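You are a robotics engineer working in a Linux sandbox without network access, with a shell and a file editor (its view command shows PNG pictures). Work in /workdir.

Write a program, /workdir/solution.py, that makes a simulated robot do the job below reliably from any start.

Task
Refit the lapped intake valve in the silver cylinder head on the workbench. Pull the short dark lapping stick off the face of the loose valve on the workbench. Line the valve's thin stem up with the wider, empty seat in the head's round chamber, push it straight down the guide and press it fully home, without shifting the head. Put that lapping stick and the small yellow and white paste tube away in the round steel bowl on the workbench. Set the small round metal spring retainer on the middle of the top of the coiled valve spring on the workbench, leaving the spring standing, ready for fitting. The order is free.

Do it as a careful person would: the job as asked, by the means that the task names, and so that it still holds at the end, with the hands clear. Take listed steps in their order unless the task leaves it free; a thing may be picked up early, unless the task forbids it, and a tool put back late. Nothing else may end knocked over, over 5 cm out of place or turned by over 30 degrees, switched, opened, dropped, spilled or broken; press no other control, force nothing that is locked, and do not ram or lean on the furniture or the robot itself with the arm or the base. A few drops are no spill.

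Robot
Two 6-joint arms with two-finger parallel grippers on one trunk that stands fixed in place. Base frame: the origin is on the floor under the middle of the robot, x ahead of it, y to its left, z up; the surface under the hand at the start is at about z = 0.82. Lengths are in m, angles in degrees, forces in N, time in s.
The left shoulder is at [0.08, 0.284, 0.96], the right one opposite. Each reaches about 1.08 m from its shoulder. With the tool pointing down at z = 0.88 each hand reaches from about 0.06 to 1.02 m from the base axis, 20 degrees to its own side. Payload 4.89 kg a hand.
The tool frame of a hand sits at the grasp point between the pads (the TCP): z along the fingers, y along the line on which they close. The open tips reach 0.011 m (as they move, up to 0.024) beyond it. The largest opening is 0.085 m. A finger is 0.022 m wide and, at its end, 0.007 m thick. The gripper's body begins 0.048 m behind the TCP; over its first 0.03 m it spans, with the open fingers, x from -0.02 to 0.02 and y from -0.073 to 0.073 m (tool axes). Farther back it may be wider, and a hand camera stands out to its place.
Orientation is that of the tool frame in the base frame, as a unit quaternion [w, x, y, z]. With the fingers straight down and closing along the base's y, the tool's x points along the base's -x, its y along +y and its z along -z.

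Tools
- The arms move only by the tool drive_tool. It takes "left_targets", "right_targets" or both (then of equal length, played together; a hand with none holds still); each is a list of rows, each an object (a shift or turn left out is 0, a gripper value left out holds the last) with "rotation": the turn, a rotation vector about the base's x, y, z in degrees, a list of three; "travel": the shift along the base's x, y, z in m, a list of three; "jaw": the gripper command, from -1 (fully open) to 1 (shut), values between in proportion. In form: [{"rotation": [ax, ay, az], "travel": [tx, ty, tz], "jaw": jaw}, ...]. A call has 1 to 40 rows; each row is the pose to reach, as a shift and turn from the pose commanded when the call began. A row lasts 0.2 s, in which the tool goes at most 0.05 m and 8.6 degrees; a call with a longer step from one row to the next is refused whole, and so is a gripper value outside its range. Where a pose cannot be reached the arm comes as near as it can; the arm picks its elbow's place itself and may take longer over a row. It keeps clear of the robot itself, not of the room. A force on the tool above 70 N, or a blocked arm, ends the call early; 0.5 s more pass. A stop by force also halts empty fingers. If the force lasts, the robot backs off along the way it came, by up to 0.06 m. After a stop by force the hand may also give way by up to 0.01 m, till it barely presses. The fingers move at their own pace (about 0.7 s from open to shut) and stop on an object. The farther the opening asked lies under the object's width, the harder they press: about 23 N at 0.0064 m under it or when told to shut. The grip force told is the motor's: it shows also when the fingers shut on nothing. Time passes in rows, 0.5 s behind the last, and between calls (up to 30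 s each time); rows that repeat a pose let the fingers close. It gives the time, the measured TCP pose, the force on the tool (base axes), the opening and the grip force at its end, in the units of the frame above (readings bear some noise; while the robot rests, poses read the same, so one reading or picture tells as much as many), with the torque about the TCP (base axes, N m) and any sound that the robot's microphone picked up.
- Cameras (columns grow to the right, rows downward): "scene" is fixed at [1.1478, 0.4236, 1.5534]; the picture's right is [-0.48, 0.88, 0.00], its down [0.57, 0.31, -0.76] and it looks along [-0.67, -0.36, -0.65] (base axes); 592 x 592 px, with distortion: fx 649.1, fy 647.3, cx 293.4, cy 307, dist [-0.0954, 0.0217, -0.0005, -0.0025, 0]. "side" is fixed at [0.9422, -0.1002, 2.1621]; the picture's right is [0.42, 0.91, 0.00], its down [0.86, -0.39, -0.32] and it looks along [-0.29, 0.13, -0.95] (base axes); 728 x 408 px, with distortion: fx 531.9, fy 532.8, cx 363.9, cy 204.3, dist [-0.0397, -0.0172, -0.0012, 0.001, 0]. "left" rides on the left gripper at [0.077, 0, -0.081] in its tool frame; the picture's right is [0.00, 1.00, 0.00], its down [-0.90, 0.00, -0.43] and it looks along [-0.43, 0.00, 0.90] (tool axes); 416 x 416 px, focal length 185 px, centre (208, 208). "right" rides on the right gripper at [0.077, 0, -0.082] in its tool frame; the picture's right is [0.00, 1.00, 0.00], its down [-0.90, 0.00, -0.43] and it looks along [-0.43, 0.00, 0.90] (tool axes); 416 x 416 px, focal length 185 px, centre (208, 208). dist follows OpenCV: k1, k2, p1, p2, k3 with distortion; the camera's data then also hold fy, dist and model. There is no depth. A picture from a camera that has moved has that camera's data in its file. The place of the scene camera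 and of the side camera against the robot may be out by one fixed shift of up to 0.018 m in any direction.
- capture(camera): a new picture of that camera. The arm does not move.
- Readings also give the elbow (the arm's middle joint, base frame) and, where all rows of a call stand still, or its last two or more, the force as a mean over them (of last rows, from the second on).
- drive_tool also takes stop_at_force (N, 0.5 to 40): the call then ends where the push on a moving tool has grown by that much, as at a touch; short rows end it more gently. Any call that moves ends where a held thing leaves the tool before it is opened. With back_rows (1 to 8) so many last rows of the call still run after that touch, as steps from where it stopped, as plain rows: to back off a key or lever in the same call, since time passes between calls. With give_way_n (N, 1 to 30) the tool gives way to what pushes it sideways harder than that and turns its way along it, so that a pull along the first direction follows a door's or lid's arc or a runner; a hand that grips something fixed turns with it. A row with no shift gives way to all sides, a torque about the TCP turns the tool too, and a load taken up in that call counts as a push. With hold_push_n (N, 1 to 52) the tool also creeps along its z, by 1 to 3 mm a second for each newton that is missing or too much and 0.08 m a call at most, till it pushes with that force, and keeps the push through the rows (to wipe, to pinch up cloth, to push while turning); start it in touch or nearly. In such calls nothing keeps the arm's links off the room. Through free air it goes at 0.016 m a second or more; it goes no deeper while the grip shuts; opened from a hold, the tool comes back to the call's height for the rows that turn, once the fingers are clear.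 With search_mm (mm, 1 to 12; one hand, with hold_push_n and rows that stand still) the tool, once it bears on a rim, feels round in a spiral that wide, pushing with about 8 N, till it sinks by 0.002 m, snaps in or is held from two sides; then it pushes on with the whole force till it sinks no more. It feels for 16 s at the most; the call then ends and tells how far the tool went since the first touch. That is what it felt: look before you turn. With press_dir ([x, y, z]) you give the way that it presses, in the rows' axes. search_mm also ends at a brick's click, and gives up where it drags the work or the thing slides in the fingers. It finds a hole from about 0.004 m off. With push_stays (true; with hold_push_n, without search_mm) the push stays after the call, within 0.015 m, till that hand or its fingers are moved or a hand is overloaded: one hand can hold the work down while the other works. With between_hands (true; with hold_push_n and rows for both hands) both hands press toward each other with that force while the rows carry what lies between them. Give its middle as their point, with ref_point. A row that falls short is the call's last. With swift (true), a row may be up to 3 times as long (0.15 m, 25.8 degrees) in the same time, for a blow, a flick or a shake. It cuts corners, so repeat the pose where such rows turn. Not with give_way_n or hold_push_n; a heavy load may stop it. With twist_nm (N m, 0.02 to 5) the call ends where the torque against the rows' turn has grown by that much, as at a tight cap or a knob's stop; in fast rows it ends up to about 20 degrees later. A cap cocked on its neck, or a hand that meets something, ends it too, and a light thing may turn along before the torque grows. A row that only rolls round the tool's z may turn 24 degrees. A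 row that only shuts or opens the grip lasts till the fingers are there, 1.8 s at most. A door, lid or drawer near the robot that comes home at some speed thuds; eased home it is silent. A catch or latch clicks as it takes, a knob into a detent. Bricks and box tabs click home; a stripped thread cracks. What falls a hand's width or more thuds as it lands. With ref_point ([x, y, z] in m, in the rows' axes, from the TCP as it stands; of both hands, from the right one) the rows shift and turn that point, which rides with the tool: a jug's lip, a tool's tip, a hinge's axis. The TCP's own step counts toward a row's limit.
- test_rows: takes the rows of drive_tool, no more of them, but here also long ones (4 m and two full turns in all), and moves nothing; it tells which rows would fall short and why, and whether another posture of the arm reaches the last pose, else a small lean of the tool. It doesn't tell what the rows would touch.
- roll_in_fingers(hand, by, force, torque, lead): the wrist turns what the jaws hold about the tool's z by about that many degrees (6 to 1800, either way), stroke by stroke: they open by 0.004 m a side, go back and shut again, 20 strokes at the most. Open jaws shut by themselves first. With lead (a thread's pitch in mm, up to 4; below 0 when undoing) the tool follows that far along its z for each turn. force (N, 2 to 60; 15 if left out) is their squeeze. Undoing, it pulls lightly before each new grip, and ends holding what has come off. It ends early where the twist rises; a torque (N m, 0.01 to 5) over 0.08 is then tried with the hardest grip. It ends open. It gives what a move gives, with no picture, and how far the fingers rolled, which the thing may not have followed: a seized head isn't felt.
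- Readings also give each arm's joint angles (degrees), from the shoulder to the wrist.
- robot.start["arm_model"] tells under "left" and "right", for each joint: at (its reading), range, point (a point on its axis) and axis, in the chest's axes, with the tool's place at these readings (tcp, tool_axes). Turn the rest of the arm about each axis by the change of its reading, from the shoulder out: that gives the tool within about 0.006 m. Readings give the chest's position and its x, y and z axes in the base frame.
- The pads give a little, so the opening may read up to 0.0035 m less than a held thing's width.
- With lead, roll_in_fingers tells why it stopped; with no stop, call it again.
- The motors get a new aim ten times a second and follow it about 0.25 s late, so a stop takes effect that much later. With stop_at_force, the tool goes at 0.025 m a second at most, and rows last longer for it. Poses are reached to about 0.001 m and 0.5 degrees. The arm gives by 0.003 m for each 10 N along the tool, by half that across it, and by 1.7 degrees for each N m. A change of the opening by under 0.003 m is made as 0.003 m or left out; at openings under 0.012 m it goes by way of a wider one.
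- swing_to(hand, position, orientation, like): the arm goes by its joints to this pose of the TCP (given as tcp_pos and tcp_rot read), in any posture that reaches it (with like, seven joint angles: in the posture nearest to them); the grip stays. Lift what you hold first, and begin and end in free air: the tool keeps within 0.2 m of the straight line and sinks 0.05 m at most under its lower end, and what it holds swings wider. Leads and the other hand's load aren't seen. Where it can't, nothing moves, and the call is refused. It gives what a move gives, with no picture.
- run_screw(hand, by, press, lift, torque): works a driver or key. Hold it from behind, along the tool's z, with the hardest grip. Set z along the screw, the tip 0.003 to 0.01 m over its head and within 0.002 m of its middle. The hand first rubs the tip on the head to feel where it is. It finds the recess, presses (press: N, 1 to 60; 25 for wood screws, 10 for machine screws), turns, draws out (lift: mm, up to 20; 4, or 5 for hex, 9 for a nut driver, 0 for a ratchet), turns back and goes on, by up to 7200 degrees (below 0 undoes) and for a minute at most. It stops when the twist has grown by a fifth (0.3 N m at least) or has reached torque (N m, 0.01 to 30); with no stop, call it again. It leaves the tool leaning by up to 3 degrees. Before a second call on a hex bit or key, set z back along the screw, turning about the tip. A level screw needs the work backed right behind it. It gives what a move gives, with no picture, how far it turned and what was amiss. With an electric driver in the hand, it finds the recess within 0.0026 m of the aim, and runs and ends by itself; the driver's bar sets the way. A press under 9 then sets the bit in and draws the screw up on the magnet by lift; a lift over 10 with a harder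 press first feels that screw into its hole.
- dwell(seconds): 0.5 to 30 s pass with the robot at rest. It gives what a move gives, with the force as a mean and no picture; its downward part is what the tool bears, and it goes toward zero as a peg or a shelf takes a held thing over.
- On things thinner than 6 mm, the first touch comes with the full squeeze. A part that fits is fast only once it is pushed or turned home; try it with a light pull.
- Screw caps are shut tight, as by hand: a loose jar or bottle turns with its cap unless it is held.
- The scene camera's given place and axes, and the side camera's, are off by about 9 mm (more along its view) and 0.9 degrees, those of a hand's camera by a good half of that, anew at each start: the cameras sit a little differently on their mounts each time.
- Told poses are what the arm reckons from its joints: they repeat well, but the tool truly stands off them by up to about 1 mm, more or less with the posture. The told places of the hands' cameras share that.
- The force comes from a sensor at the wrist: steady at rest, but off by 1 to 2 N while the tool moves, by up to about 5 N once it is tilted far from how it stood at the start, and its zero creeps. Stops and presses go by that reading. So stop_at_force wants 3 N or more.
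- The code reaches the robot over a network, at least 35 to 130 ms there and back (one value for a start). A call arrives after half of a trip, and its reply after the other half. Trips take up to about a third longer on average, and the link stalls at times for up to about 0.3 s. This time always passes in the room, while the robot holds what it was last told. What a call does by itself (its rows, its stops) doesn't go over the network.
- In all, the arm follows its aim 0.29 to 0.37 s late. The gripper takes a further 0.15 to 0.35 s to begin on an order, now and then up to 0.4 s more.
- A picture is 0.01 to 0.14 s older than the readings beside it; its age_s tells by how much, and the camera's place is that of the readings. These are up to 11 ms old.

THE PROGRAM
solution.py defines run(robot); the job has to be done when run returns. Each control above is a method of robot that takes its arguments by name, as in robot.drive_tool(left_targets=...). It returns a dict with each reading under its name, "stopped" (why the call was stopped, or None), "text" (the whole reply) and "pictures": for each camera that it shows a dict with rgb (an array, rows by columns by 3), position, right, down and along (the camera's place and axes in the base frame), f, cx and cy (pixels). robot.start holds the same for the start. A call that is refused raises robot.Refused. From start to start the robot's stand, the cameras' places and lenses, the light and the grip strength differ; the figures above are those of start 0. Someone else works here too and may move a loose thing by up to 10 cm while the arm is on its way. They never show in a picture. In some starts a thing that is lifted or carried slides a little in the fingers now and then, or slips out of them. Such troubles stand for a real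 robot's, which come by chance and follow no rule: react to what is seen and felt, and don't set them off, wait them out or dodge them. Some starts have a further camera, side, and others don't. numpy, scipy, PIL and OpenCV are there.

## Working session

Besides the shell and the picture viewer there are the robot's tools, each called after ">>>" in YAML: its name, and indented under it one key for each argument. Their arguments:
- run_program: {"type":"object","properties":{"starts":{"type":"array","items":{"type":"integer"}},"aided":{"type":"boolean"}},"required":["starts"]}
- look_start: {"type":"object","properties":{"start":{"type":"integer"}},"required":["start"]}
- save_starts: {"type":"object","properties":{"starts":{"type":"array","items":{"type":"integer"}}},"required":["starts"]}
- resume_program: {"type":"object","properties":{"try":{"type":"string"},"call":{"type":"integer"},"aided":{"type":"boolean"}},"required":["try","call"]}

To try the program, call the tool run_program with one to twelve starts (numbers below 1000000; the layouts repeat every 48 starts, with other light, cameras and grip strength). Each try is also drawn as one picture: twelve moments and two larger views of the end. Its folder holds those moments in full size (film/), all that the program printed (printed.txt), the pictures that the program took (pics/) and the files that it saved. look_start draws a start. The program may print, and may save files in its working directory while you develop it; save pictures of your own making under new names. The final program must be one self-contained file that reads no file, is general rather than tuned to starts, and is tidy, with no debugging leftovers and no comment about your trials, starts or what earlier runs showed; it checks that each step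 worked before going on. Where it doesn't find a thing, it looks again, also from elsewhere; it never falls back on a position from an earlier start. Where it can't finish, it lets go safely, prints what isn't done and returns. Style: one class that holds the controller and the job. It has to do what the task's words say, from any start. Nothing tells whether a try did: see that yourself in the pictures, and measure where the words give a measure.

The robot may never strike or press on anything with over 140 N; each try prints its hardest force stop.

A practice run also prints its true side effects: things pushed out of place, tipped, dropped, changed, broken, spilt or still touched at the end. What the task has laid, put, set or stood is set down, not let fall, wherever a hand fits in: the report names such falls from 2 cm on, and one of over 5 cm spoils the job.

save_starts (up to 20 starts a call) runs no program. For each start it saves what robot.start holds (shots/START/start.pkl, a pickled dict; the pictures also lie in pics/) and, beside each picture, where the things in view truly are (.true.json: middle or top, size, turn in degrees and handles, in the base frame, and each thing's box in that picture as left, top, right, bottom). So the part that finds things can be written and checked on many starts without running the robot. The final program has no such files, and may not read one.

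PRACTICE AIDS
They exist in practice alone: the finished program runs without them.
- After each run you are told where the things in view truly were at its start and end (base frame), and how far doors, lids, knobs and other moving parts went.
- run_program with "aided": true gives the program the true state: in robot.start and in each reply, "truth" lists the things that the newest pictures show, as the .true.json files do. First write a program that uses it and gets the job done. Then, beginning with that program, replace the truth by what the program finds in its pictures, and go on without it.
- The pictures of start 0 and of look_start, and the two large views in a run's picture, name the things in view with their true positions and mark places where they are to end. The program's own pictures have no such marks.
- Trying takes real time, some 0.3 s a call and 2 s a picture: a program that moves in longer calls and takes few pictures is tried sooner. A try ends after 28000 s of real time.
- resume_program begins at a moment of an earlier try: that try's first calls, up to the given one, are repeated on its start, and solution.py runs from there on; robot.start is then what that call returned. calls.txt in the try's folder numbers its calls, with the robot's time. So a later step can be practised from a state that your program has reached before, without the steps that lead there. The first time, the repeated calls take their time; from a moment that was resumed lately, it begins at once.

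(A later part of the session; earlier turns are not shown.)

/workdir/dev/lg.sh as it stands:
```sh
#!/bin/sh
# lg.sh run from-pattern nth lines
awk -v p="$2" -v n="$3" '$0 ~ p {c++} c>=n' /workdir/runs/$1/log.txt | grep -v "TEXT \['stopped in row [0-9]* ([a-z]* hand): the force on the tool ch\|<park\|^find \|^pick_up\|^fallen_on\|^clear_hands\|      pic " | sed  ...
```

>>> run_program:
  starts: [20,21,22,23,24,25,26,27,28,29]
  aided: true

```text
start 20: the program ran to its end; ended at 447 s after 187 calls; force stops 0; side effects: none; picture: runs/016_start20/film.png
truly, at the start (base frame, m): intake valve middle [0.585, 0.05, 0.835], turned -136.0 degrees; intake valve guide top [0.624, -0.108, 0.834], turned 15.0 degrees; lapping stick middle [0.648, 0.026, 0.829], turned -136.0 degrees; steel wash bowl middle [0.83, 0.01, 0.85], turned -90.0 degrees; valve paste tube middle [0.529, -0.27, 0.829], turned 10.0 degrees; spring retainer middle [0.43, 0.19, 0.823], turned -90.0 degrees; valve spring middle [0.55, 0.23, 0.838], turned -90.0 degrees; exhaust valve middle [0.63, -0.133, 0.867], turned 15.0 degrees; cylinder head middle [0.615, -0.119, 0.865], turned 15.0 degrees; tube cap middle [0.499, -0.27, 0.83], turned 10.0 degrees; steel valve tray middle [0.75, 0.21, 0.842], turned -84.0 degrees; wire brush middle [0.658, -0.359, 0.828], turned -110.0 degrees; cotton rag middle [0.578, 0.426, 0.821], its own corners [[0.47, 0.532, 0.822], [0.471, 0.317, 0.822], [0.689, 0.318, 0.821], [0.685, 0.538, 0.822]], 98% lying open
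truly, at the end (base frame, m): intake valve middle [0.585, 0.05, 0.835], turned -136.0 degrees; intake valve guide top [0.624, -0.108, 0.834], turned 15.0 degrees; lapping stick middle [0.648, 0.026, 0.829], turned -136.0 degrees; steel wash bowl middle [0.83, 0.01, 0.85], turned -90.0 degrees; valve paste tube middle [0.832, 0.02, 0.833], turned 41.0 degrees; spring retainer middle [0.43, 0.19, 0.823], turned -90.0 degrees; valve spring middle [0.55, 0.23, 0.838], turned -90.0 degrees; bottle cap middle [0.35, -0.75, 1.019], turned -90.0 degrees; labelled petrol bottle middle [0.35, -0.75, 0.921], turned -90.0 degrees; paint brush middle [0.55, -0.63, 0.827], turned -70.0 degrees; cotton rag middle [0.578, 0.426, 0.821], its own corners [[0.47, 0.532, 0.822], [0.471, 0.317, 0.822], [0.689, 0.318, 0.821], [0.685, 0.538, 0.822]], 98% lying open; wire brush middle [0.658, -0.359, 0.828], turned -110.0 degrees
scenario tube_bowl
t=249 Trouble: injected drop of the tube.
t=291 Trouble: injected drop of the tube.
t=322 Trouble: the tube has been moved.
t=358 Trouble: injected drop of the tube.
t=447 All is done.

start 21: the program ran to its end; ended at 701 s after 365 calls; force stops 0; side effects: none; picture: runs/016_start21/film.png
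truly, at the start (base frame, m): intake valve middle [0.585, 0.1, 0.835], turned -136.0 degrees; intake valve guide top [0.624, -0.058, 0.834], turned 15.0 degrees; lapping stick middle [0.648, 0.076, 0.829], turned -136.0 degrees; steel wash bowl middle [0.83, 0.06, 0.85], turned -90.0 degrees; valve paste tube middle [0.529, -0.22, 0.829], turned 10.0 degrees; spring retainer middle [0.43, 0.24, 0.823], turned -90.0 degrees; valve spring middle [0.55, 0.28, 0.838], turned -90.0 degrees; exhaust valve middle [0.63, -0.083, 0.867], turned 15.0 degrees; cylinder head middle [0.615, -0.069, 0.865], turned 15.0 degrees; tube cap middle [0.499, -0.22, 0.83], turned 10.0 degrees; wire brush middle [0.658, -0.309, 0.828], turned -110.0 degrees; steel valve tray middle [0.75, 0.26, 0.842], turned -84.0 degrees; cotton rag middle [0.578, 0.476, 0.821], its own corners [[0.47, 0.583, 0.822], [0.471, 0.367, 0.822], [0.689, 0.368, 0.821], [0.685, 0.588, 0.822]], 98% lying open
truly, at the end (base frame, m): intake valve middle [0.585, 0.1, 0.835], turned -136.0 degrees; intake valve guide top [0.624, -0.058, 0.834], turned 15.0 degrees; lapping stick middle [0.648, 0.076, 0.829], turned -136.0 degrees; steel wash bowl middle [0.83, 0.06, 0.85], turned -90.0 degrees; valve paste tube middle [0.529, -0.22, 0.829], turned 10.0 degrees; spring retainer middle [0.549, 0.28, 0.859], turned -146.0 degrees; valve spring middle [0.55, 0.28, 0.838], turned -90.0 degrees; bottle cap middle [0.35, -0.7, 1.019], turned -90.0 degrees; labelled petrol bottle middle [0.35, -0.7, 0.921], turned -90.0 degrees; paint brush middle [0.55, -0.58, 0.827], turned -70.0 degrees; cotton rag middle [0.578, 0.476, 0.821], its own corners [[0.47, 0.583, 0.822], [0.471, 0.367, 0.822], [0.689, 0.368, 0.821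], [0.685, 0.588, 0.822]], 98% lying open; tube cap middle [0.499, -0.22, 0.83], turned 10.0 degrees; wire brush middle [0.658, -0.309, 0.828], turned -110.0 degrees
truly, parts that move: right workbench drawer slides from 0 (shut) to 320 (open) mm: 0 at the start, 0 to 0 on the way, 0 at the end; left workbench drawer slides from 0 (shut) to 320 (open) mm: 0 at the start, 0 to 0 on the way, 0 at the end
scenario retainer_flip
t=237 Trouble: the left hand missed the retainer.
t=285 Trouble: injected drop of the retainer.
t=464 Trouble: injected drop of the retainer.
t=573 Trouble: injected drop of the retainer.
t=701 All is done.

start 22: the program ran to its end; ended at 459 s after 206 calls; force stops 0; side effects: none; picture: runs/016_start22/film.png
truly, at the start (base frame, m): intake valve middle [0.585, 0.0, 0.835], turned -136.0 degrees; intake valve guide top [0.624, -0.158, 0.834], turned 15.0 degrees; lapping stick middle [0.648, -0.024, 0.829], turned -136.0 degrees; steel wash bowl middle [0.83, -0.04, 0.85], turned -90.0 degrees; valve paste tube middle [0.529, -0.32, 0.829], turned 10.0 degrees; spring retainer middle [0.43, 0.14, 0.823], turned -90.0 degrees; valve spring middle [0.55, 0.18, 0.838], turned -90.0 degrees; exhaust valve middle [0.63, -0.183, 0.867], turned 15.0 degrees; cylinder head middle [0.615, -0.169, 0.865], turned 15.0 degrees; tube cap middle [0.499, -0.32, 0.83], turned 10.0 degrees; wire brush middle [0.658, -0.409, 0.828], turned -110.0 degrees; steel valve tray middle [0.75, 0.16, 0.842], turned -84.0 degrees; cotton rag middle [0.578, 0.376, 0.821], its own corners [[0.47, 0.482, 0.822], [0.471, 0.267, 0.822], [0.689, 0.268, 0.821], [0.685, 0.488, 0.822]], 98% lying open
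truly, at the end (base frame, m): intake valve middle [0.467, 0.06, 0.827], turned -54.0 degrees; intake valve guide top [0.624, -0.158, 0.834], turned 15.0 degrees; lapping stick middle [0.839, -0.06, 0.831], turned -63.0 degrees; steel wash bowl middle [0.83, -0.04, 0.85], turned -90.0 degrees; valve paste tube middle [0.529, -0.32, 0.829], turned 10.0 degrees; spring retainer middle [0.43, 0.14, 0.823], turned -90.0 degrees; valve spring middle [0.55, 0.18, 0.838], turned -90.0 degrees; tube cap middle [0.499, -0.32, 0.83], turned 10.0 degrees; labelled petrol bottle middle [0.35, -0.8, 0.921], turned -90.0 degrees; cotton rag middle [0.578, 0.376, 0.821], its own corners [[0.47, 0.482, 0.822], [0.471, 0.267, 0.822], [0.689, 0.268, 0.821], [0.685, 0.488, 0.822]], 98% lying open; paint brush middle [0.55, -0.68, 0.827], turned -70.0 degrees; wire brush middle [0.658, -0.409, 0.828], turned -110.0 degrees
scenario stick_lane
t=270 Trouble: injected drop of the stick.
t=304 Trouble: injected drop of the stick.
t=404 Trouble: injected drop of the stick.
t=459 All is done.

start 23: the program ran to its end; ended at 1386 s after 647 calls; force stops 0; side effects: bench intake valve was not pressed home; picture: runs/016_start23/film.png
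truly, at the start (base frame, m): intake valve middle [0.585, 0.05, 0.835], turned -136.0 degrees; intake valve guide top [0.624, -0.108, 0.834], turned 15.0 degrees; lapping stick middle [0.648, 0.026, 0.829], turned -136.0 degrees; steel wash bowl middle [0.83, 0.01, 0.85], turned -90.0 degrees; valve paste tube middle [0.529, -0.27, 0.829], turned 10.0 degrees; spring retainer middle [0.43, 0.19, 0.823], turned -90.0 degrees; valve spring middle [0.55, 0.23, 0.838], turned -90.0 degrees; exhaust valve middle [0.63, -0.133, 0.867], turned 15.0 degrees; cylinder head middle [0.615, -0.119, 0.865], turned 15.0 degrees; tube cap middle [0.499, -0.27, 0.83], turned 10.0 degrees; cotton rag middle [0.578, 0.426, 0.821], its own corners [[0.47, 0.533, 0.822], [0.471, 0.317, 0.822], [0.689, 0.318, 0.821], [0.685, 0.538, 0.822]], 98% lying open; steel valve tray middle [0.75, 0.21, 0.842], turned -84.0 degrees
truly, at the end (base frame, m): intake valve middle [0.772, 0.079, 0.854], turned 44.0 degrees; intake valve guide top [0.624, -0.108, 0.834], turned 15.0 degrees; lapping stick middle [0.842, -0.011, 0.831], turned 120.0 degrees; steel wash bowl middle [0.831, 0.007, 0.85], turned -90.0 degrees; valve paste tube middle [0.529, -0.27, 0.829], turned 10.0 degrees; spring retainer middle [0.43, 0.19, 0.823], turned -90.0 degrees; valve spring middle [0.55, 0.23, 0.838], turned -90.0 degrees; bottle cap middle [0.35, -0.75, 1.019], turned -90.0 degrees; labelled petrol bottle middle [0.35, -0.75, 0.921], turned -90.0 degrees; cotton rag middle [0.578, 0.426, 0.821], its own corners [[0.47, 0.533, 0.822], [0.471, 0.317, 0.822], [0.689, 0.318, 0.821], [0.685, 0.538, 0.822]], 98% lying open; paint brush middle [0.55, -0.63, 0.827], turned -70.0 degrees; tube cap middle [0.499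, -0.27, 0.83], turned 10.0 degrees; wire brush middle [0.658, -0.359, 0.828], turned -110.0 degrees
truly, parts that move: left workbench drawer slides from 0 (shut) to 320 (open) mm: 0 at the start, 0 to 0 on the way, 0 at the end; right workbench drawer slides from 0 (shut) to 320 (open) mm: 0 at the start, 0 to 0 on the way, 0 at the end
scenario valve_way
t=358 Trouble: injected drop of the valve.
t=520 Trouble: the valve was not found.
t=687 Trouble: the valve was not found.
t=822 Trouble: the valve was not found.
t=980 Trouble: the valve was not found.
t=1118 Trouble: the valve was not found.
t=1258 Trouble: the valve was not found.
t=1376 Trouble: the valve was not found.
t=1386 Not done: the valve is not home in the head.

start 24: the program ran to its end; ended at 437 s after 208 calls; force stops 0; side effects: none; picture: runs/016_start24/film.png
truly, at the start (base frame, m): intake valve middle [0.585, 0.1, 0.835], turned -136.0 degrees; intake valve guide top [0.624, -0.058, 0.834], turned 15.0 degrees; lapping stick middle [0.648, 0.076, 0.829], turned -136.0 degrees; steel wash bowl middle [0.83, 0.06, 0.85], turned -90.0 degrees; valve paste tube middle [0.529, -0.22, 0.829], turned 10.0 degrees; spring retainer middle [0.43, 0.24, 0.823], turned -90.0 degrees; valve spring middle [0.55, 0.28, 0.838], turned -90.0 degrees; exhaust valve middle [0.63, -0.083, 0.867], turned 15.0 degrees; cylinder head middle [0.615, -0.069, 0.865], turned 15.0 degrees; tube cap middle [0.499, -0.22, 0.83], turned 10.0 degrees; steel valve tray middle [0.75, 0.26, 0.842], turned -84.0 degrees; cotton rag middle [0.578, 0.476, 0.821], its own corners [[0.47, 0.582, 0.822], [0.471, 0.367, 0.822], [0.689, 0.368, 0.821], [0.685, 0.588, 0.822]], 98% lying open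; wire brush middle [0.658, -0.309, 0.828], turned -110.0 degrees
truly, at the end (base frame, m): intake valve middle [0.517, 0.159, 0.827], turned 54.0 degrees; intake valve guide top [0.624, -0.058, 0.834], turned 15.0 degrees; lapping stick middle [0.842, 0.042, 0.832], turned 119.0 degrees; steel wash bowl middle [0.83, 0.06, 0.85], turned -90.0 degrees; valve paste tube middle [0.529, -0.22, 0.829], turned 10.0 degrees; spring retainer middle [0.43, 0.24, 0.823], turned -90.0 degrees; valve spring middle [0.55, 0.28, 0.838], turned -90.0 degrees; bottle cap middle [0.35, -0.7, 1.019], turned -90.0 degrees; labelled petrol bottle middle [0.35, -0.7, 0.921], turned -90.0 degrees; paint brush middle [0.55, -0.58, 0.827], turned -70.0 degrees; cotton rag middle [0.578, 0.476, 0.821], its own corners [[0.47, 0.582, 0.822], [0.471, 0.367, 0.822], [0.689, 0.368, 0.821], [0.685, 0.588, 0.822]], 98% lying open; tube cap middle [0.499, -0.22, 0.83], turned 10.0 degrees; wire brush middle [0.658, -0.309, 0.828], turned -110.0 degrees
truly, parts that move: right workbench drawer slides from 0 (shut) to 320 (open) mm: 0 at the start, 0 to 0 on the way, 0 at the end; left workbench drawer slides from 0 (shut) to 320 (open) mm: 0 at the start, 0 to 0 on the way, 0 at the end
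scenario stick_lane
t=258 Trouble: injected drop of the stick.
t=312 Trouble: injected drop of the stick.
t=380 Trouble: injected drop of the stick.
t=437 All is done.

start 25: the program ran to its end; ended at 423 s after 199 calls; force stops 0; side effects: none; picture: runs/016_start25/film.png
truly, at the start (base frame, m): intake valve middle [0.585, 0.0, 0.835], turned -136.0 degrees; intake valve guide top [0.624, -0.158, 0.834], turned 15.0 degrees; lapping stick middle [0.648, -0.024, 0.829], turned -136.0 degrees; steel wash bowl middle [0.83, -0.04, 0.85], turned -90.0 degrees; valve paste tube middle [0.529, -0.32, 0.829], turned 10.0 degrees; spring retainer middle [0.43, 0.14, 0.823], turned -90.0 degrees; valve spring middle [0.55, 0.18, 0.838], turned -90.0 degrees; exhaust valve middle [0.63, -0.183, 0.867], turned 15.0 degrees; cylinder head middle [0.615, -0.169, 0.865], turned 15.0 degrees; tube cap middle [0.499, -0.32, 0.83], turned 10.0 degrees; steel valve tray middle [0.75, 0.16, 0.842], turned -84.0 degrees; cotton rag middle [0.578, 0.376, 0.821], its own corners [[0.47, 0.482, 0.822], [0.471, 0.267, 0.822], [0.689, 0.268, 0.821], [0.685, 0.488, 0.822]], 98% lying open; wire brush middle [0.658, -0.409, 0.828], turned -110.0 degrees
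truly, at the end (base frame, m): intake valve middle [0.465, 0.063, 0.827], turned -74.0 degrees; intake valve guide top [0.624, -0.158, 0.834], turned 15.0 degrees; lapping stick middle [0.839, -0.06, 0.832], turned -65.0 degrees; steel wash bowl middle [0.83, -0.04, 0.85], turned -90.0 degrees; valve paste tube middle [0.529, -0.32, 0.829], turned 10.0 degrees; spring retainer middle [0.43, 0.14, 0.823], turned -90.0 degrees; valve spring middle [0.55, 0.18, 0.838], turned -90.0 degrees; tube cap middle [0.499, -0.32, 0.83], turned 10.0 degrees; labelled petrol bottle middle [0.35, -0.8, 0.921], turned -90.0 degrees; cotton rag middle [0.578, 0.376, 0.821], its own corners [[0.47, 0.482, 0.822], [0.471, 0.267, 0.822], [0.689, 0.268, 0.821], [0.685, 0.488, 0.822]], 98% lying open; paint brush middle [0.55, -0.68, 0.827], turned -70.0 degrees; wire brush middle [0.658, -0.409, 0.828], turned -110.0 degrees
truly, parts that move: left workbench drawer slides from 0 (shut) to 320 (open) mm: 0 at the start, 0 to 0 on the way, 0 at the end
scenario stick_lane
t=260 Trouble: injected drop of the stick.
t=319 Trouble: injected drop of the stick.
t=372 Trouble: injected drop of the stick.
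t=423 All is done.

start 26: the program ran to its end; ended at 445 s after 210 calls; force stops 0; side effects: none; picture: runs/016_start26/film.png
truly, at the start (base frame, m): intake valve middle [0.585, 0.05, 0.835], turned -136.0 degrees; intake valve guide top [0.624, -0.108, 0.834], turned 15.0 degrees; lapping stick middle [0.648, 0.026, 0.829], turned -136.0 degrees; steel wash bowl middle [0.83, 0.01, 0.85], turned -90.0 degrees; valve paste tube middle [0.529, -0.27, 0.829], turned 10.0 degrees; spring retainer middle [0.43, 0.19, 0.823], turned -90.0 degrees; valve spring middle [0.55, 0.23, 0.838], turned -90.0 degrees; exhaust valve middle [0.63, -0.133, 0.867], turned 15.0 degrees; cylinder head middle [0.615, -0.119, 0.865], turned 15.0 degrees; tube cap middle [0.499, -0.27, 0.83], turned 10.0 degrees; cotton rag middle [0.578, 0.426, 0.821], its own corners [[0.47, 0.532, 0.822], [0.471, 0.317, 0.822], [0.689, 0.318, 0.821], [0.685, 0.538, 0.822]], 98% lying open; wire brush middle [0.658, -0.359, 0.828], turned -110.0 degrees; steel valve tray middle [0.75, 0.21, 0.842], turned -84.0 degrees
truly, at the end (base frame, m): intake valve middle [0.424, 0.1, 0.828], turned -53.0 degrees; intake valve guide top [0.624, -0.108, 0.834], turned 15.0 degrees; lapping stick middle [0.841, -0.009, 0.831], turned 121.0 degrees; steel wash bowl middle [0.83, 0.01, 0.85], turned -90.0 degrees; valve paste tube middle [0.529, -0.27, 0.829], turned 10.0 degrees; spring retainer middle [0.43, 0.19, 0.823], turned -90.0 degrees; valve spring middle [0.55, 0.23, 0.838], turned -90.0 degrees; bottle cap middle [0.35, -0.75, 1.019], turned -90.0 degrees; labelled petrol bottle middle [0.35, -0.75, 0.921], turned -90.0 degrees; cotton rag middle [0.578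, 0.426, 0.821], its own corners [[0.47, 0.532, 0.822], [0.471, 0.317, 0.822], [0.689, 0.318, 0.821], [0.685, 0.538, 0.822]], 98% lying open; paint brush middle [0.55, -0.63, 0.827], turned -70.0 degrees; tube cap middle [0.499, -0.27, 0.83], turned 10.0 degrees; wire brush middle [0.658, -0.359, 0.828], turned -110.0 degrees
truly, parts that move: left workbench drawer slides from 0 (shut) to 320 (open) mm: 0 at the start, 0 to 0 on the way, 0 at the end
scenario stick_lane
t=263 Trouble: injected drop of the stick.
t=317 Trouble: injected drop of the stick.
t=363 Trouble: injected drop of the stick.
t=445 All is done.

start 27: the program ran to its end; ended at 368 s after 141 calls; force stops 0; side effects: none; picture: runs/016_start27/film.png
truly, at the start (base frame, m): intake valve middle [0.585, 0.1, 0.835], turned -136.0 degrees; intake valve guide top [0.624, -0.058, 0.834], turned 15.0 degrees; lapping stick middle [0.648, 0.076, 0.829], turned -136.0 degrees; steel wash bowl middle [0.83, 0.06, 0.85], turned -90.0 degrees; valve paste tube middle [0.529, -0.22, 0.829], turned 10.0 degrees; spring retainer middle [0.43, 0.24, 0.823], turned -90.0 degrees; valve spring middle [0.55, 0.28, 0.838], turned -90.0 degrees; exhaust valve middle [0.63, -0.083, 0.867], turned 15.0 degrees; cylinder head middle [0.615, -0.069, 0.865], turned 15.0 degrees; tube cap middle [0.499, -0.22, 0.83], turned 10.0 degrees; wire brush middle [0.658, -0.309, 0.828], turned -110.0 degrees; cotton rag middle [0.578, 0.476, 0.821], its own corners [[0.47, 0.582, 0.822], [0.471, 0.367, 0.822], [0.689, 0.368, 0.821], [0.685, 0.588, 0.822]], 98% lying open; steel valve tray middle [0.75, 0.26, 0.842], turned -84.0 degrees
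truly, at the end (base frame, m): intake valve middle [0.583, 0.101, 0.827], turned -75.0 degrees; lapping stick middle [0.645, 0.077, 0.837], turned -75.0 degrees; steel wash bowl middle [0.83, 0.06, 0.85], turned -90.0 degrees; valve paste tube middle [0.542, 0.122, 0.83], turned 101.0 degrees; spring retainer middle [0.43, 0.24, 0.823], turned -90.0 degrees; valve spring middle [0.55, 0.28, 0.838], turned -90.0 degrees; bottle cap middle [0.35, -0.7, 1.019], turned -90.0 degrees; labelled petrol bottle middle [0.35, -0.7, 0.921], turned -90.0 degrees; paint brush middle [0.55, -0.58, 0.827], turned -70.0 degrees; cotton rag middle [0.578, 0.476, 0.821], its own corners [[0.47, 0.582, 0.822], [0.471, 0.367, 0.822], [0.689, 0.368, 0.821], [0.685, 0.588, 0.822]], 98% lying open; wire brush middle [0.658, -0.309, 0.828], turned -110.0 degrees
truly, parts that move: left workbench drawer slides from 0 (shut) to 320 (open) mm: 0 at the start, 0 to 0 on the way, 0 at the end
scenario tube_bowl
t=247 Trouble: injected drop of the tube.
t=294 Trouble: injected drop of the tube.
t=334 Trouble: a place is out of the right hand's reach.
t=334 Trouble: a place is out of the right hand's reach.
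t=334 Trouble: a place is out of the right hand's reach.
t=334 Trouble: a place is out of the right hand's reach.
t=334 Trouble: a place is out of the right hand's reach.
t=334 Trouble: a place is out of the right hand's reach.
t=368 Not done: the paste tube is not in the bowl.

start 28: the program ran to its end; ended at 411 s after 165 calls; force stops 0; side effects: none; picture: runs/016_start28/film.png
truly, at the start (base frame, m): intake valve middle [0.585, 0.0, 0.835], turned -136.0 degrees; intake valve guide top [0.624, -0.158, 0.834], turned 15.0 degrees; lapping stick middle [0.648, -0.024, 0.829], turned -136.0 degrees; steel wash bowl middle [0.83, -0.04, 0.85], turned -90.0 degrees; valve paste tube middle [0.529, -0.32, 0.829], turned 10.0 degrees; spring retainer middle [0.43, 0.14, 0.823], turned -90.0 degrees; valve spring middle [0.55, 0.18, 0.838], turned -90.0 degrees; exhaust valve middle [0.63, -0.183, 0.867], turned 15.0 degrees; cylinder head middle [0.615, -0.169, 0.865], turned 15.0 degrees; tube cap middle [0.499, -0.32, 0.83], turned 10.0 degrees; cotton rag middle [0.578, 0.376, 0.821], its own corners [[0.47, 0.482, 0.822], [0.471, 0.267, 0.822], [0.689, 0.268, 0.821], [0.685, 0.488, 0.822]], 98% lying open; steel valve tray middle [0.75, 0.16, 0.842], turned -84.0 degrees; wire brush middle [0.658, -0.409, 0.828], turned -110.0 degrees
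truly, at the end (base frame, m): intake valve middle [0.585, 0.0, 0.835], turned -136.0 degrees; intake valve guide top [0.624, -0.158, 0.834], turned 15.0 degrees; lapping stick middle [0.648, -0.024, 0.829], turned -136.0 degrees; steel wash bowl middle [0.83, -0.04, 0.85], turned -90.0 degrees; valve paste tube middle [0.952, -0.12, 0.829], turned 110.0 degrees; spring retainer middle [0.43, 0.14, 0.823], turned -90.0 degrees; valve spring middle [0.55, 0.18, 0.838], turned -90.0 degrees; labelled petrol bottle middle [0.35, -0.8, 0.921], turned -90.0 degrees; cotton rag middle [0.578, 0.376, 0.821], its own corners [[0.47, 0.482, 0.822], [0.471, 0.267, 0.822], [0.689, 0.268, 0.821], [0.685, 0.488, 0.822]], 98% lying open; paint brush middle [0.55, -0.68, 0.827], turned -70.0 degrees; wire brush middle [0.658, -0.409, 0.828], turned -110.0 degrees
scenario tube_bowl
t=247 Trouble: injected drop of the tube.
t=285 Trouble: injected drop of the tube.
t=326 Trouble: injected drop of the tube.
t=348 Trouble: a place is out of the right hand's reach.
t=362 Trouble: a place is out of the right hand's reach.
t=376 Trouble: a place is out of the right hand's reach.
t=390 Trouble: a place is out of the right hand's reach.
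t=403 Trouble: a place is out of the right hand's reach.
t=411 Not done: the paste tube is not in the bowl.

start 29: the program ran to its end; ended at 404 s after 183 calls; force stops 0; side effects: none; picture: runs/016_start29/film.png
truly, at the start (base frame, m): intake valve middle [0.585, 0.05, 0.835], turned -136.0 degrees; intake valve guide top [0.624, -0.108, 0.834], turned 15.0 degrees; lapping stick middle [0.648, 0.026, 0.829], turned -136.0 degrees; steel wash bowl middle [0.83, 0.01, 0.85], turned -90.0 degrees; valve paste tube middle [0.529, -0.27, 0.829], turned 10.0 degrees; spring retainer middle [0.43, 0.19, 0.823], turned -90.0 degrees; valve spring middle [0.55, 0.23, 0.838], turned -90.0 degrees; exhaust valve middle [0.63, -0.133, 0.867], turned 15.0 degrees; cylinder head middle [0.615, -0.119, 0.865], turned 15.0 degrees; tube cap middle [0.499, -0.27, 0.83], turned 10.0 degrees; steel valve tray middle [0.75, 0.21, 0.842], turned -84.0 degrees; wire brush middle [0.658, -0.359, 0.828], turned -110.0 degrees; cotton rag middle [0.578, 0.426, 0.821], its own corners [[0.47, 0.532, 0.822], [0.471, 0.317, 0.822], [0.689, 0.318, 0.821], [0.685, 0.538, 0.822]], 98% lying open
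truly, at the end (base frame, m): intake valve middle [0.506, 0.099, 0.828], turned -52.0 degrees; intake valve guide top [0.624, -0.108, 0.834], turned 15.0 degrees; lapping stick middle [0.842, -0.01, 0.831], turned 120.0 degrees; steel wash bowl middle [0.83, 0.01, 0.85], turned -90.0 degrees; valve paste tube middle [0.529, -0.27, 0.829], turned 10.0 degrees; spring retainer middle [0.43, 0.19, 0.823], turned -90.0 degrees; valve spring middle [0.55, 0.23, 0.838], turned -90.0 degrees; bottle cap middle [0.35, -0.75, 1.019], turned -90.0 degrees; labelled petrol bottle middle [0.35, -0.75, 0.921], turned -90.0 degrees; cotton rag middle [0.578, 0.426, 0.821], its own corners [[0.47, 0.532, 0.822], [0.471, 0.317, 0.822], [0.689, 0.318, 0.821], [0.685, 0.538, 0.822]], 98% lying open; paint brush middle [0.55, -0.63, 0.827], turned -70.0 degrees; tube cap middle [0.499, -0.27, 0.83], turned 10.0 degrees; wire brush middle [0.658, -0.359, 0.828], turned -110.0 degrees
truly, parts that move: right workbench drawer slides from 0 (shut) to 320 (open) mm: 0 at the start, 0 to 0 on the way, 0 at the end; left workbench drawer slides from 0 (shut) to 320 (open) mm: 0 at the start, 0 to 0 on the way, 0 at the end
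scenario stick_lane
t=266 Trouble: injected drop of the stick.
t=300 Trouble: injected drop of the stick.
t=348 Trouble: injected drop of the stick.
t=404 All is done.
```

```bash
cd /workdir; dev/lg.sh 016_start23 "^insert" 1 22; echo; dev/lg.sh 016_start27 INJECT 2 42; echo; dev/lg.sh 016_start28 INJECT 3 22
```

```text
insert
 #138 t=352 R [ 497.5 86.6 1010.9] yaw -10 lean 45 F [1.2, 0.0, -2.6] w 24.5 travel<insert
 #139 t=356 R [ 602.9 -75.4 1010.9] yaw -1 lean 7 F [-0.3, 0.5, -0.2] w 24.5 travel<insert
INJECT [602.8 -73.2 993.4] yaw 81
 TEXT ['heard: thud']
 #140 jaws right 44.5 -> 44.4 F [-0.4, 0.4, 0.2]
PRINT Trouble: injected drop of the valve.
fit_valve valve
seated
 #142 t=365 R [ 700.2 -108.8 1009.8] yaw 0 lean 0 F [-0.1, -0.1, -0.1] w 44.4 travel<look_down
 MOVED intake valve [0.502, 0.124, 0.854] -> [0.772, 0.079, 0.854] 44.0 180
 spot head 35 1.14 [ 623.6 -108. 910. ] yaw 15 | 0.40 [ 637.7 -116.2 910. ] yaw -73
 found head [ 623.6 -108. 910. ] yaw 15
 fit seated 0.21 d [-4. -2.5 0. ] rot [0. 0. 0.]
 -> False
hand_over
 #145 t=369 R [ 701.3 -107.8 1010. ] yaw -0 lean 0 F [0.3, -0.1, -0.3] w 44.4 travel<look_down
 spot head 36 1.14 [ 623.7 -108. 910. ] yaw 15 | 0.41 [ 637.7 -116.2 910. ] yaw -73
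 found head [ 623.7 -108. 910. ] yaw 15
 fit spot_on_head 0.18 d [-0. -0. 0.] rot [ 0. -2.4 0.6]
 fit spot_on_head 0.13 d [-1. -0.5 0. ] rot [ 0. 0. -0.3]
 fit spot_on_head 0.08 d [-0.4 0. -0.1] rot [ 0. -8.8 0.6]

INJECT [868.7 -14.9 903.1] yaw -160
 #113 jaws right 50.0 -> 49.7 F [0.4, 0.0, 0.0]
PRINT Trouble: injected drop of the tube.
 #114 t=295 R [860.8 -18.1 959.1] yaw 20 lean 2 F [0.3, 0.0, -0.1] w 49.7 back_off<attempt
put_away tube
in_bowl tube
 #116 t=304 R [828.9 -17. 980.9] yaw -90 lean 0 F [-0.2, 0.1, 0.5] w 49.7 travel<look_down
 MOVED valve paste tube [0.901, -0.089, 0.823] -> [0.946, -0.072, 0.829] -31.0 87
 spot bowl 31 0.74 [829.3 60.5 880. ] yaw 0
 found bowl [829.3 60.5 880. ] yaw 0
 -> False
 -> False
 #119 t=308 R [ 895.1 -142.1 930.7] yaw -90 lean 0 F [0.1, 0.7, 0.3] w 49.7 travel<look_down
 spot tube 32 0.86 [944.5 -70.9 830. ] yaw 138 | 0.29 [814.9 -78.2 830. ] yaw 80
 #122 t=314 R [ 875.5 -107.3 929.8] yaw -150 lean 0 F [0.6, -0.6, 0.2] w 49.7 travel<look_down
 spot tube 33 0.95 [945.6 -71.3 830. ] yaw 139 | 0.37 [948.5 -89.7 830. ] yaw -121
 found tube [945.6 -71.3 830. ] yaw 139
take right tube
 #126 t=327 R [919.6 -48.9 892.2] yaw 139 lean 30 F [-0.1, -0.6, -0.7] w 52.9 travel<take
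 #127 t=328 R [920.5 -49.5 879.1] yaw 139 lean 30 F [-0.1, -0.7, -0.2] w 52.9 travel<take
 fit <genexpr> 0.94 d [0.6 0.1 0. ] rot [0. 0. 0.1]
 fit <genexpr> 0.21 d [-0.9 -1.9 0. ] rot [ 0. 0. -0.4]
 #130 t=332 R [934.3 -61.2 843.5] yaw 139 lean 30 F [-0.2, 0.0, 1.1] w 52.9 take<g
 #131 jaws right 0.0 -> 26.7 F [-0.5, -1.1, 3.7]
PRINT Trouble: a place is out of the right hand's reach.
put_away tube
PRINT Trouble: a place is out of the right hand's reach.
put_away tube
PRINT Trouble: a place is out of the right hand's reach.
put_away tube
PRINT Trouble: a place is out of the right hand's reach.
put_away tube
PRINT Trouble: a place is out of the right hand's reach.
put_away tube
PRINT Trouble: a place is out of the right hand's reach.
lay_aside right
 #132 t=345 R [935. -61.5 922.8] yaw 139 lean 30 F [0.3, -0.8, -1.2] w 26.7 travel<lay_aside
 #134 t=352 R [524.6 120. 926. ] yaw 180 lean 30 F [0.6, -0.6, -0.4] w 26.7 travel<lay_aside
 #135 t=355 R [524.5 119.9 876.7] yaw -180 lean 30 F [0.5, -0.2, 0.2] w 26.7 travel<lay_aside
 #136 t=358 R [524.7 120.2 852.1] yaw -180 lean 30 F [0.6, 0.0, -0.2] w 26.5 TOUCH lay_aside<g
 #137 jaws right 34.5 -> 35.1 F [0.3, 0.2, 0.0]
 #138 t=360 R [505.2 120.3 887. ] yaw -180 lean 30 F [0.4, -0.2, -0.1] w 35.1 back_off<lay_aside

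INJECT [ 875.3 -102.1 902.8] yaw -129
 #131 jaws right 50.1 -> 50.0 F [0.3, -0.3, -0.1]
PRINT Trouble: injected drop of the tube.
 #132 t=327 R [ 870.9 -107. 958.7] yaw 51 lean 1 F [0.3, 0.0, -0.7] w 50.0 back_off<attempt
put_away tube
in_bowl tube
 #135 t=337 R [ 868.1 -107.3 981.3] yaw -60 lean 0 F [0.2, -0.5, -0.4] w 50.0 travel<look_down
 MOVED valve paste tube [0.909, -0.158, 0.823] -> [0.952, -0.12, 0.829] 110.0 87
 spot bowl 34 0.85 [829. -39.7 880. ] yaw 0
 found bowl [829. -39.7 880. ] yaw 0
 -> False
 -> False
 #138 t=341 R [ 910.2 -231.8 930.8] yaw -90 lean 0 F [-0.3, 0.3, 0.3] w 50.0 travel<look_down
 spot tube 35 0.76 [ 949.5 -120.2 830. ] yaw -79 | 0.33 [ 934.5 -108.4 830. ] yaw -180
 #141 t=347 R [ 911. -189.9 928.6] yaw -120 lean 0 F [-0.1, -0.4, 0.2] w 50.0 travel<look_down
 spot tube 36 0.85 [ 950. -119.2 830. ] yaw -80 | 0.36 [879.4 -66.4 830. ] yaw 64
 found tube [ 950. -119.2 830. ] yaw -80
PRINT Trouble: a place is out of the right hand's reach.
 #144 t=352 R [ 910.8 -190. 968.1] yaw -120 lean 0 F [0.1, 0.0, -0.6] w 50.0 back_off<attempt
put_away tube
 -> False
 #146 t=361 R [ 911.9 -188.8 931.4] yaw -120 lean 0 F [-0.2, 0.4, -0.3] w 50.0 travel<look_down
```

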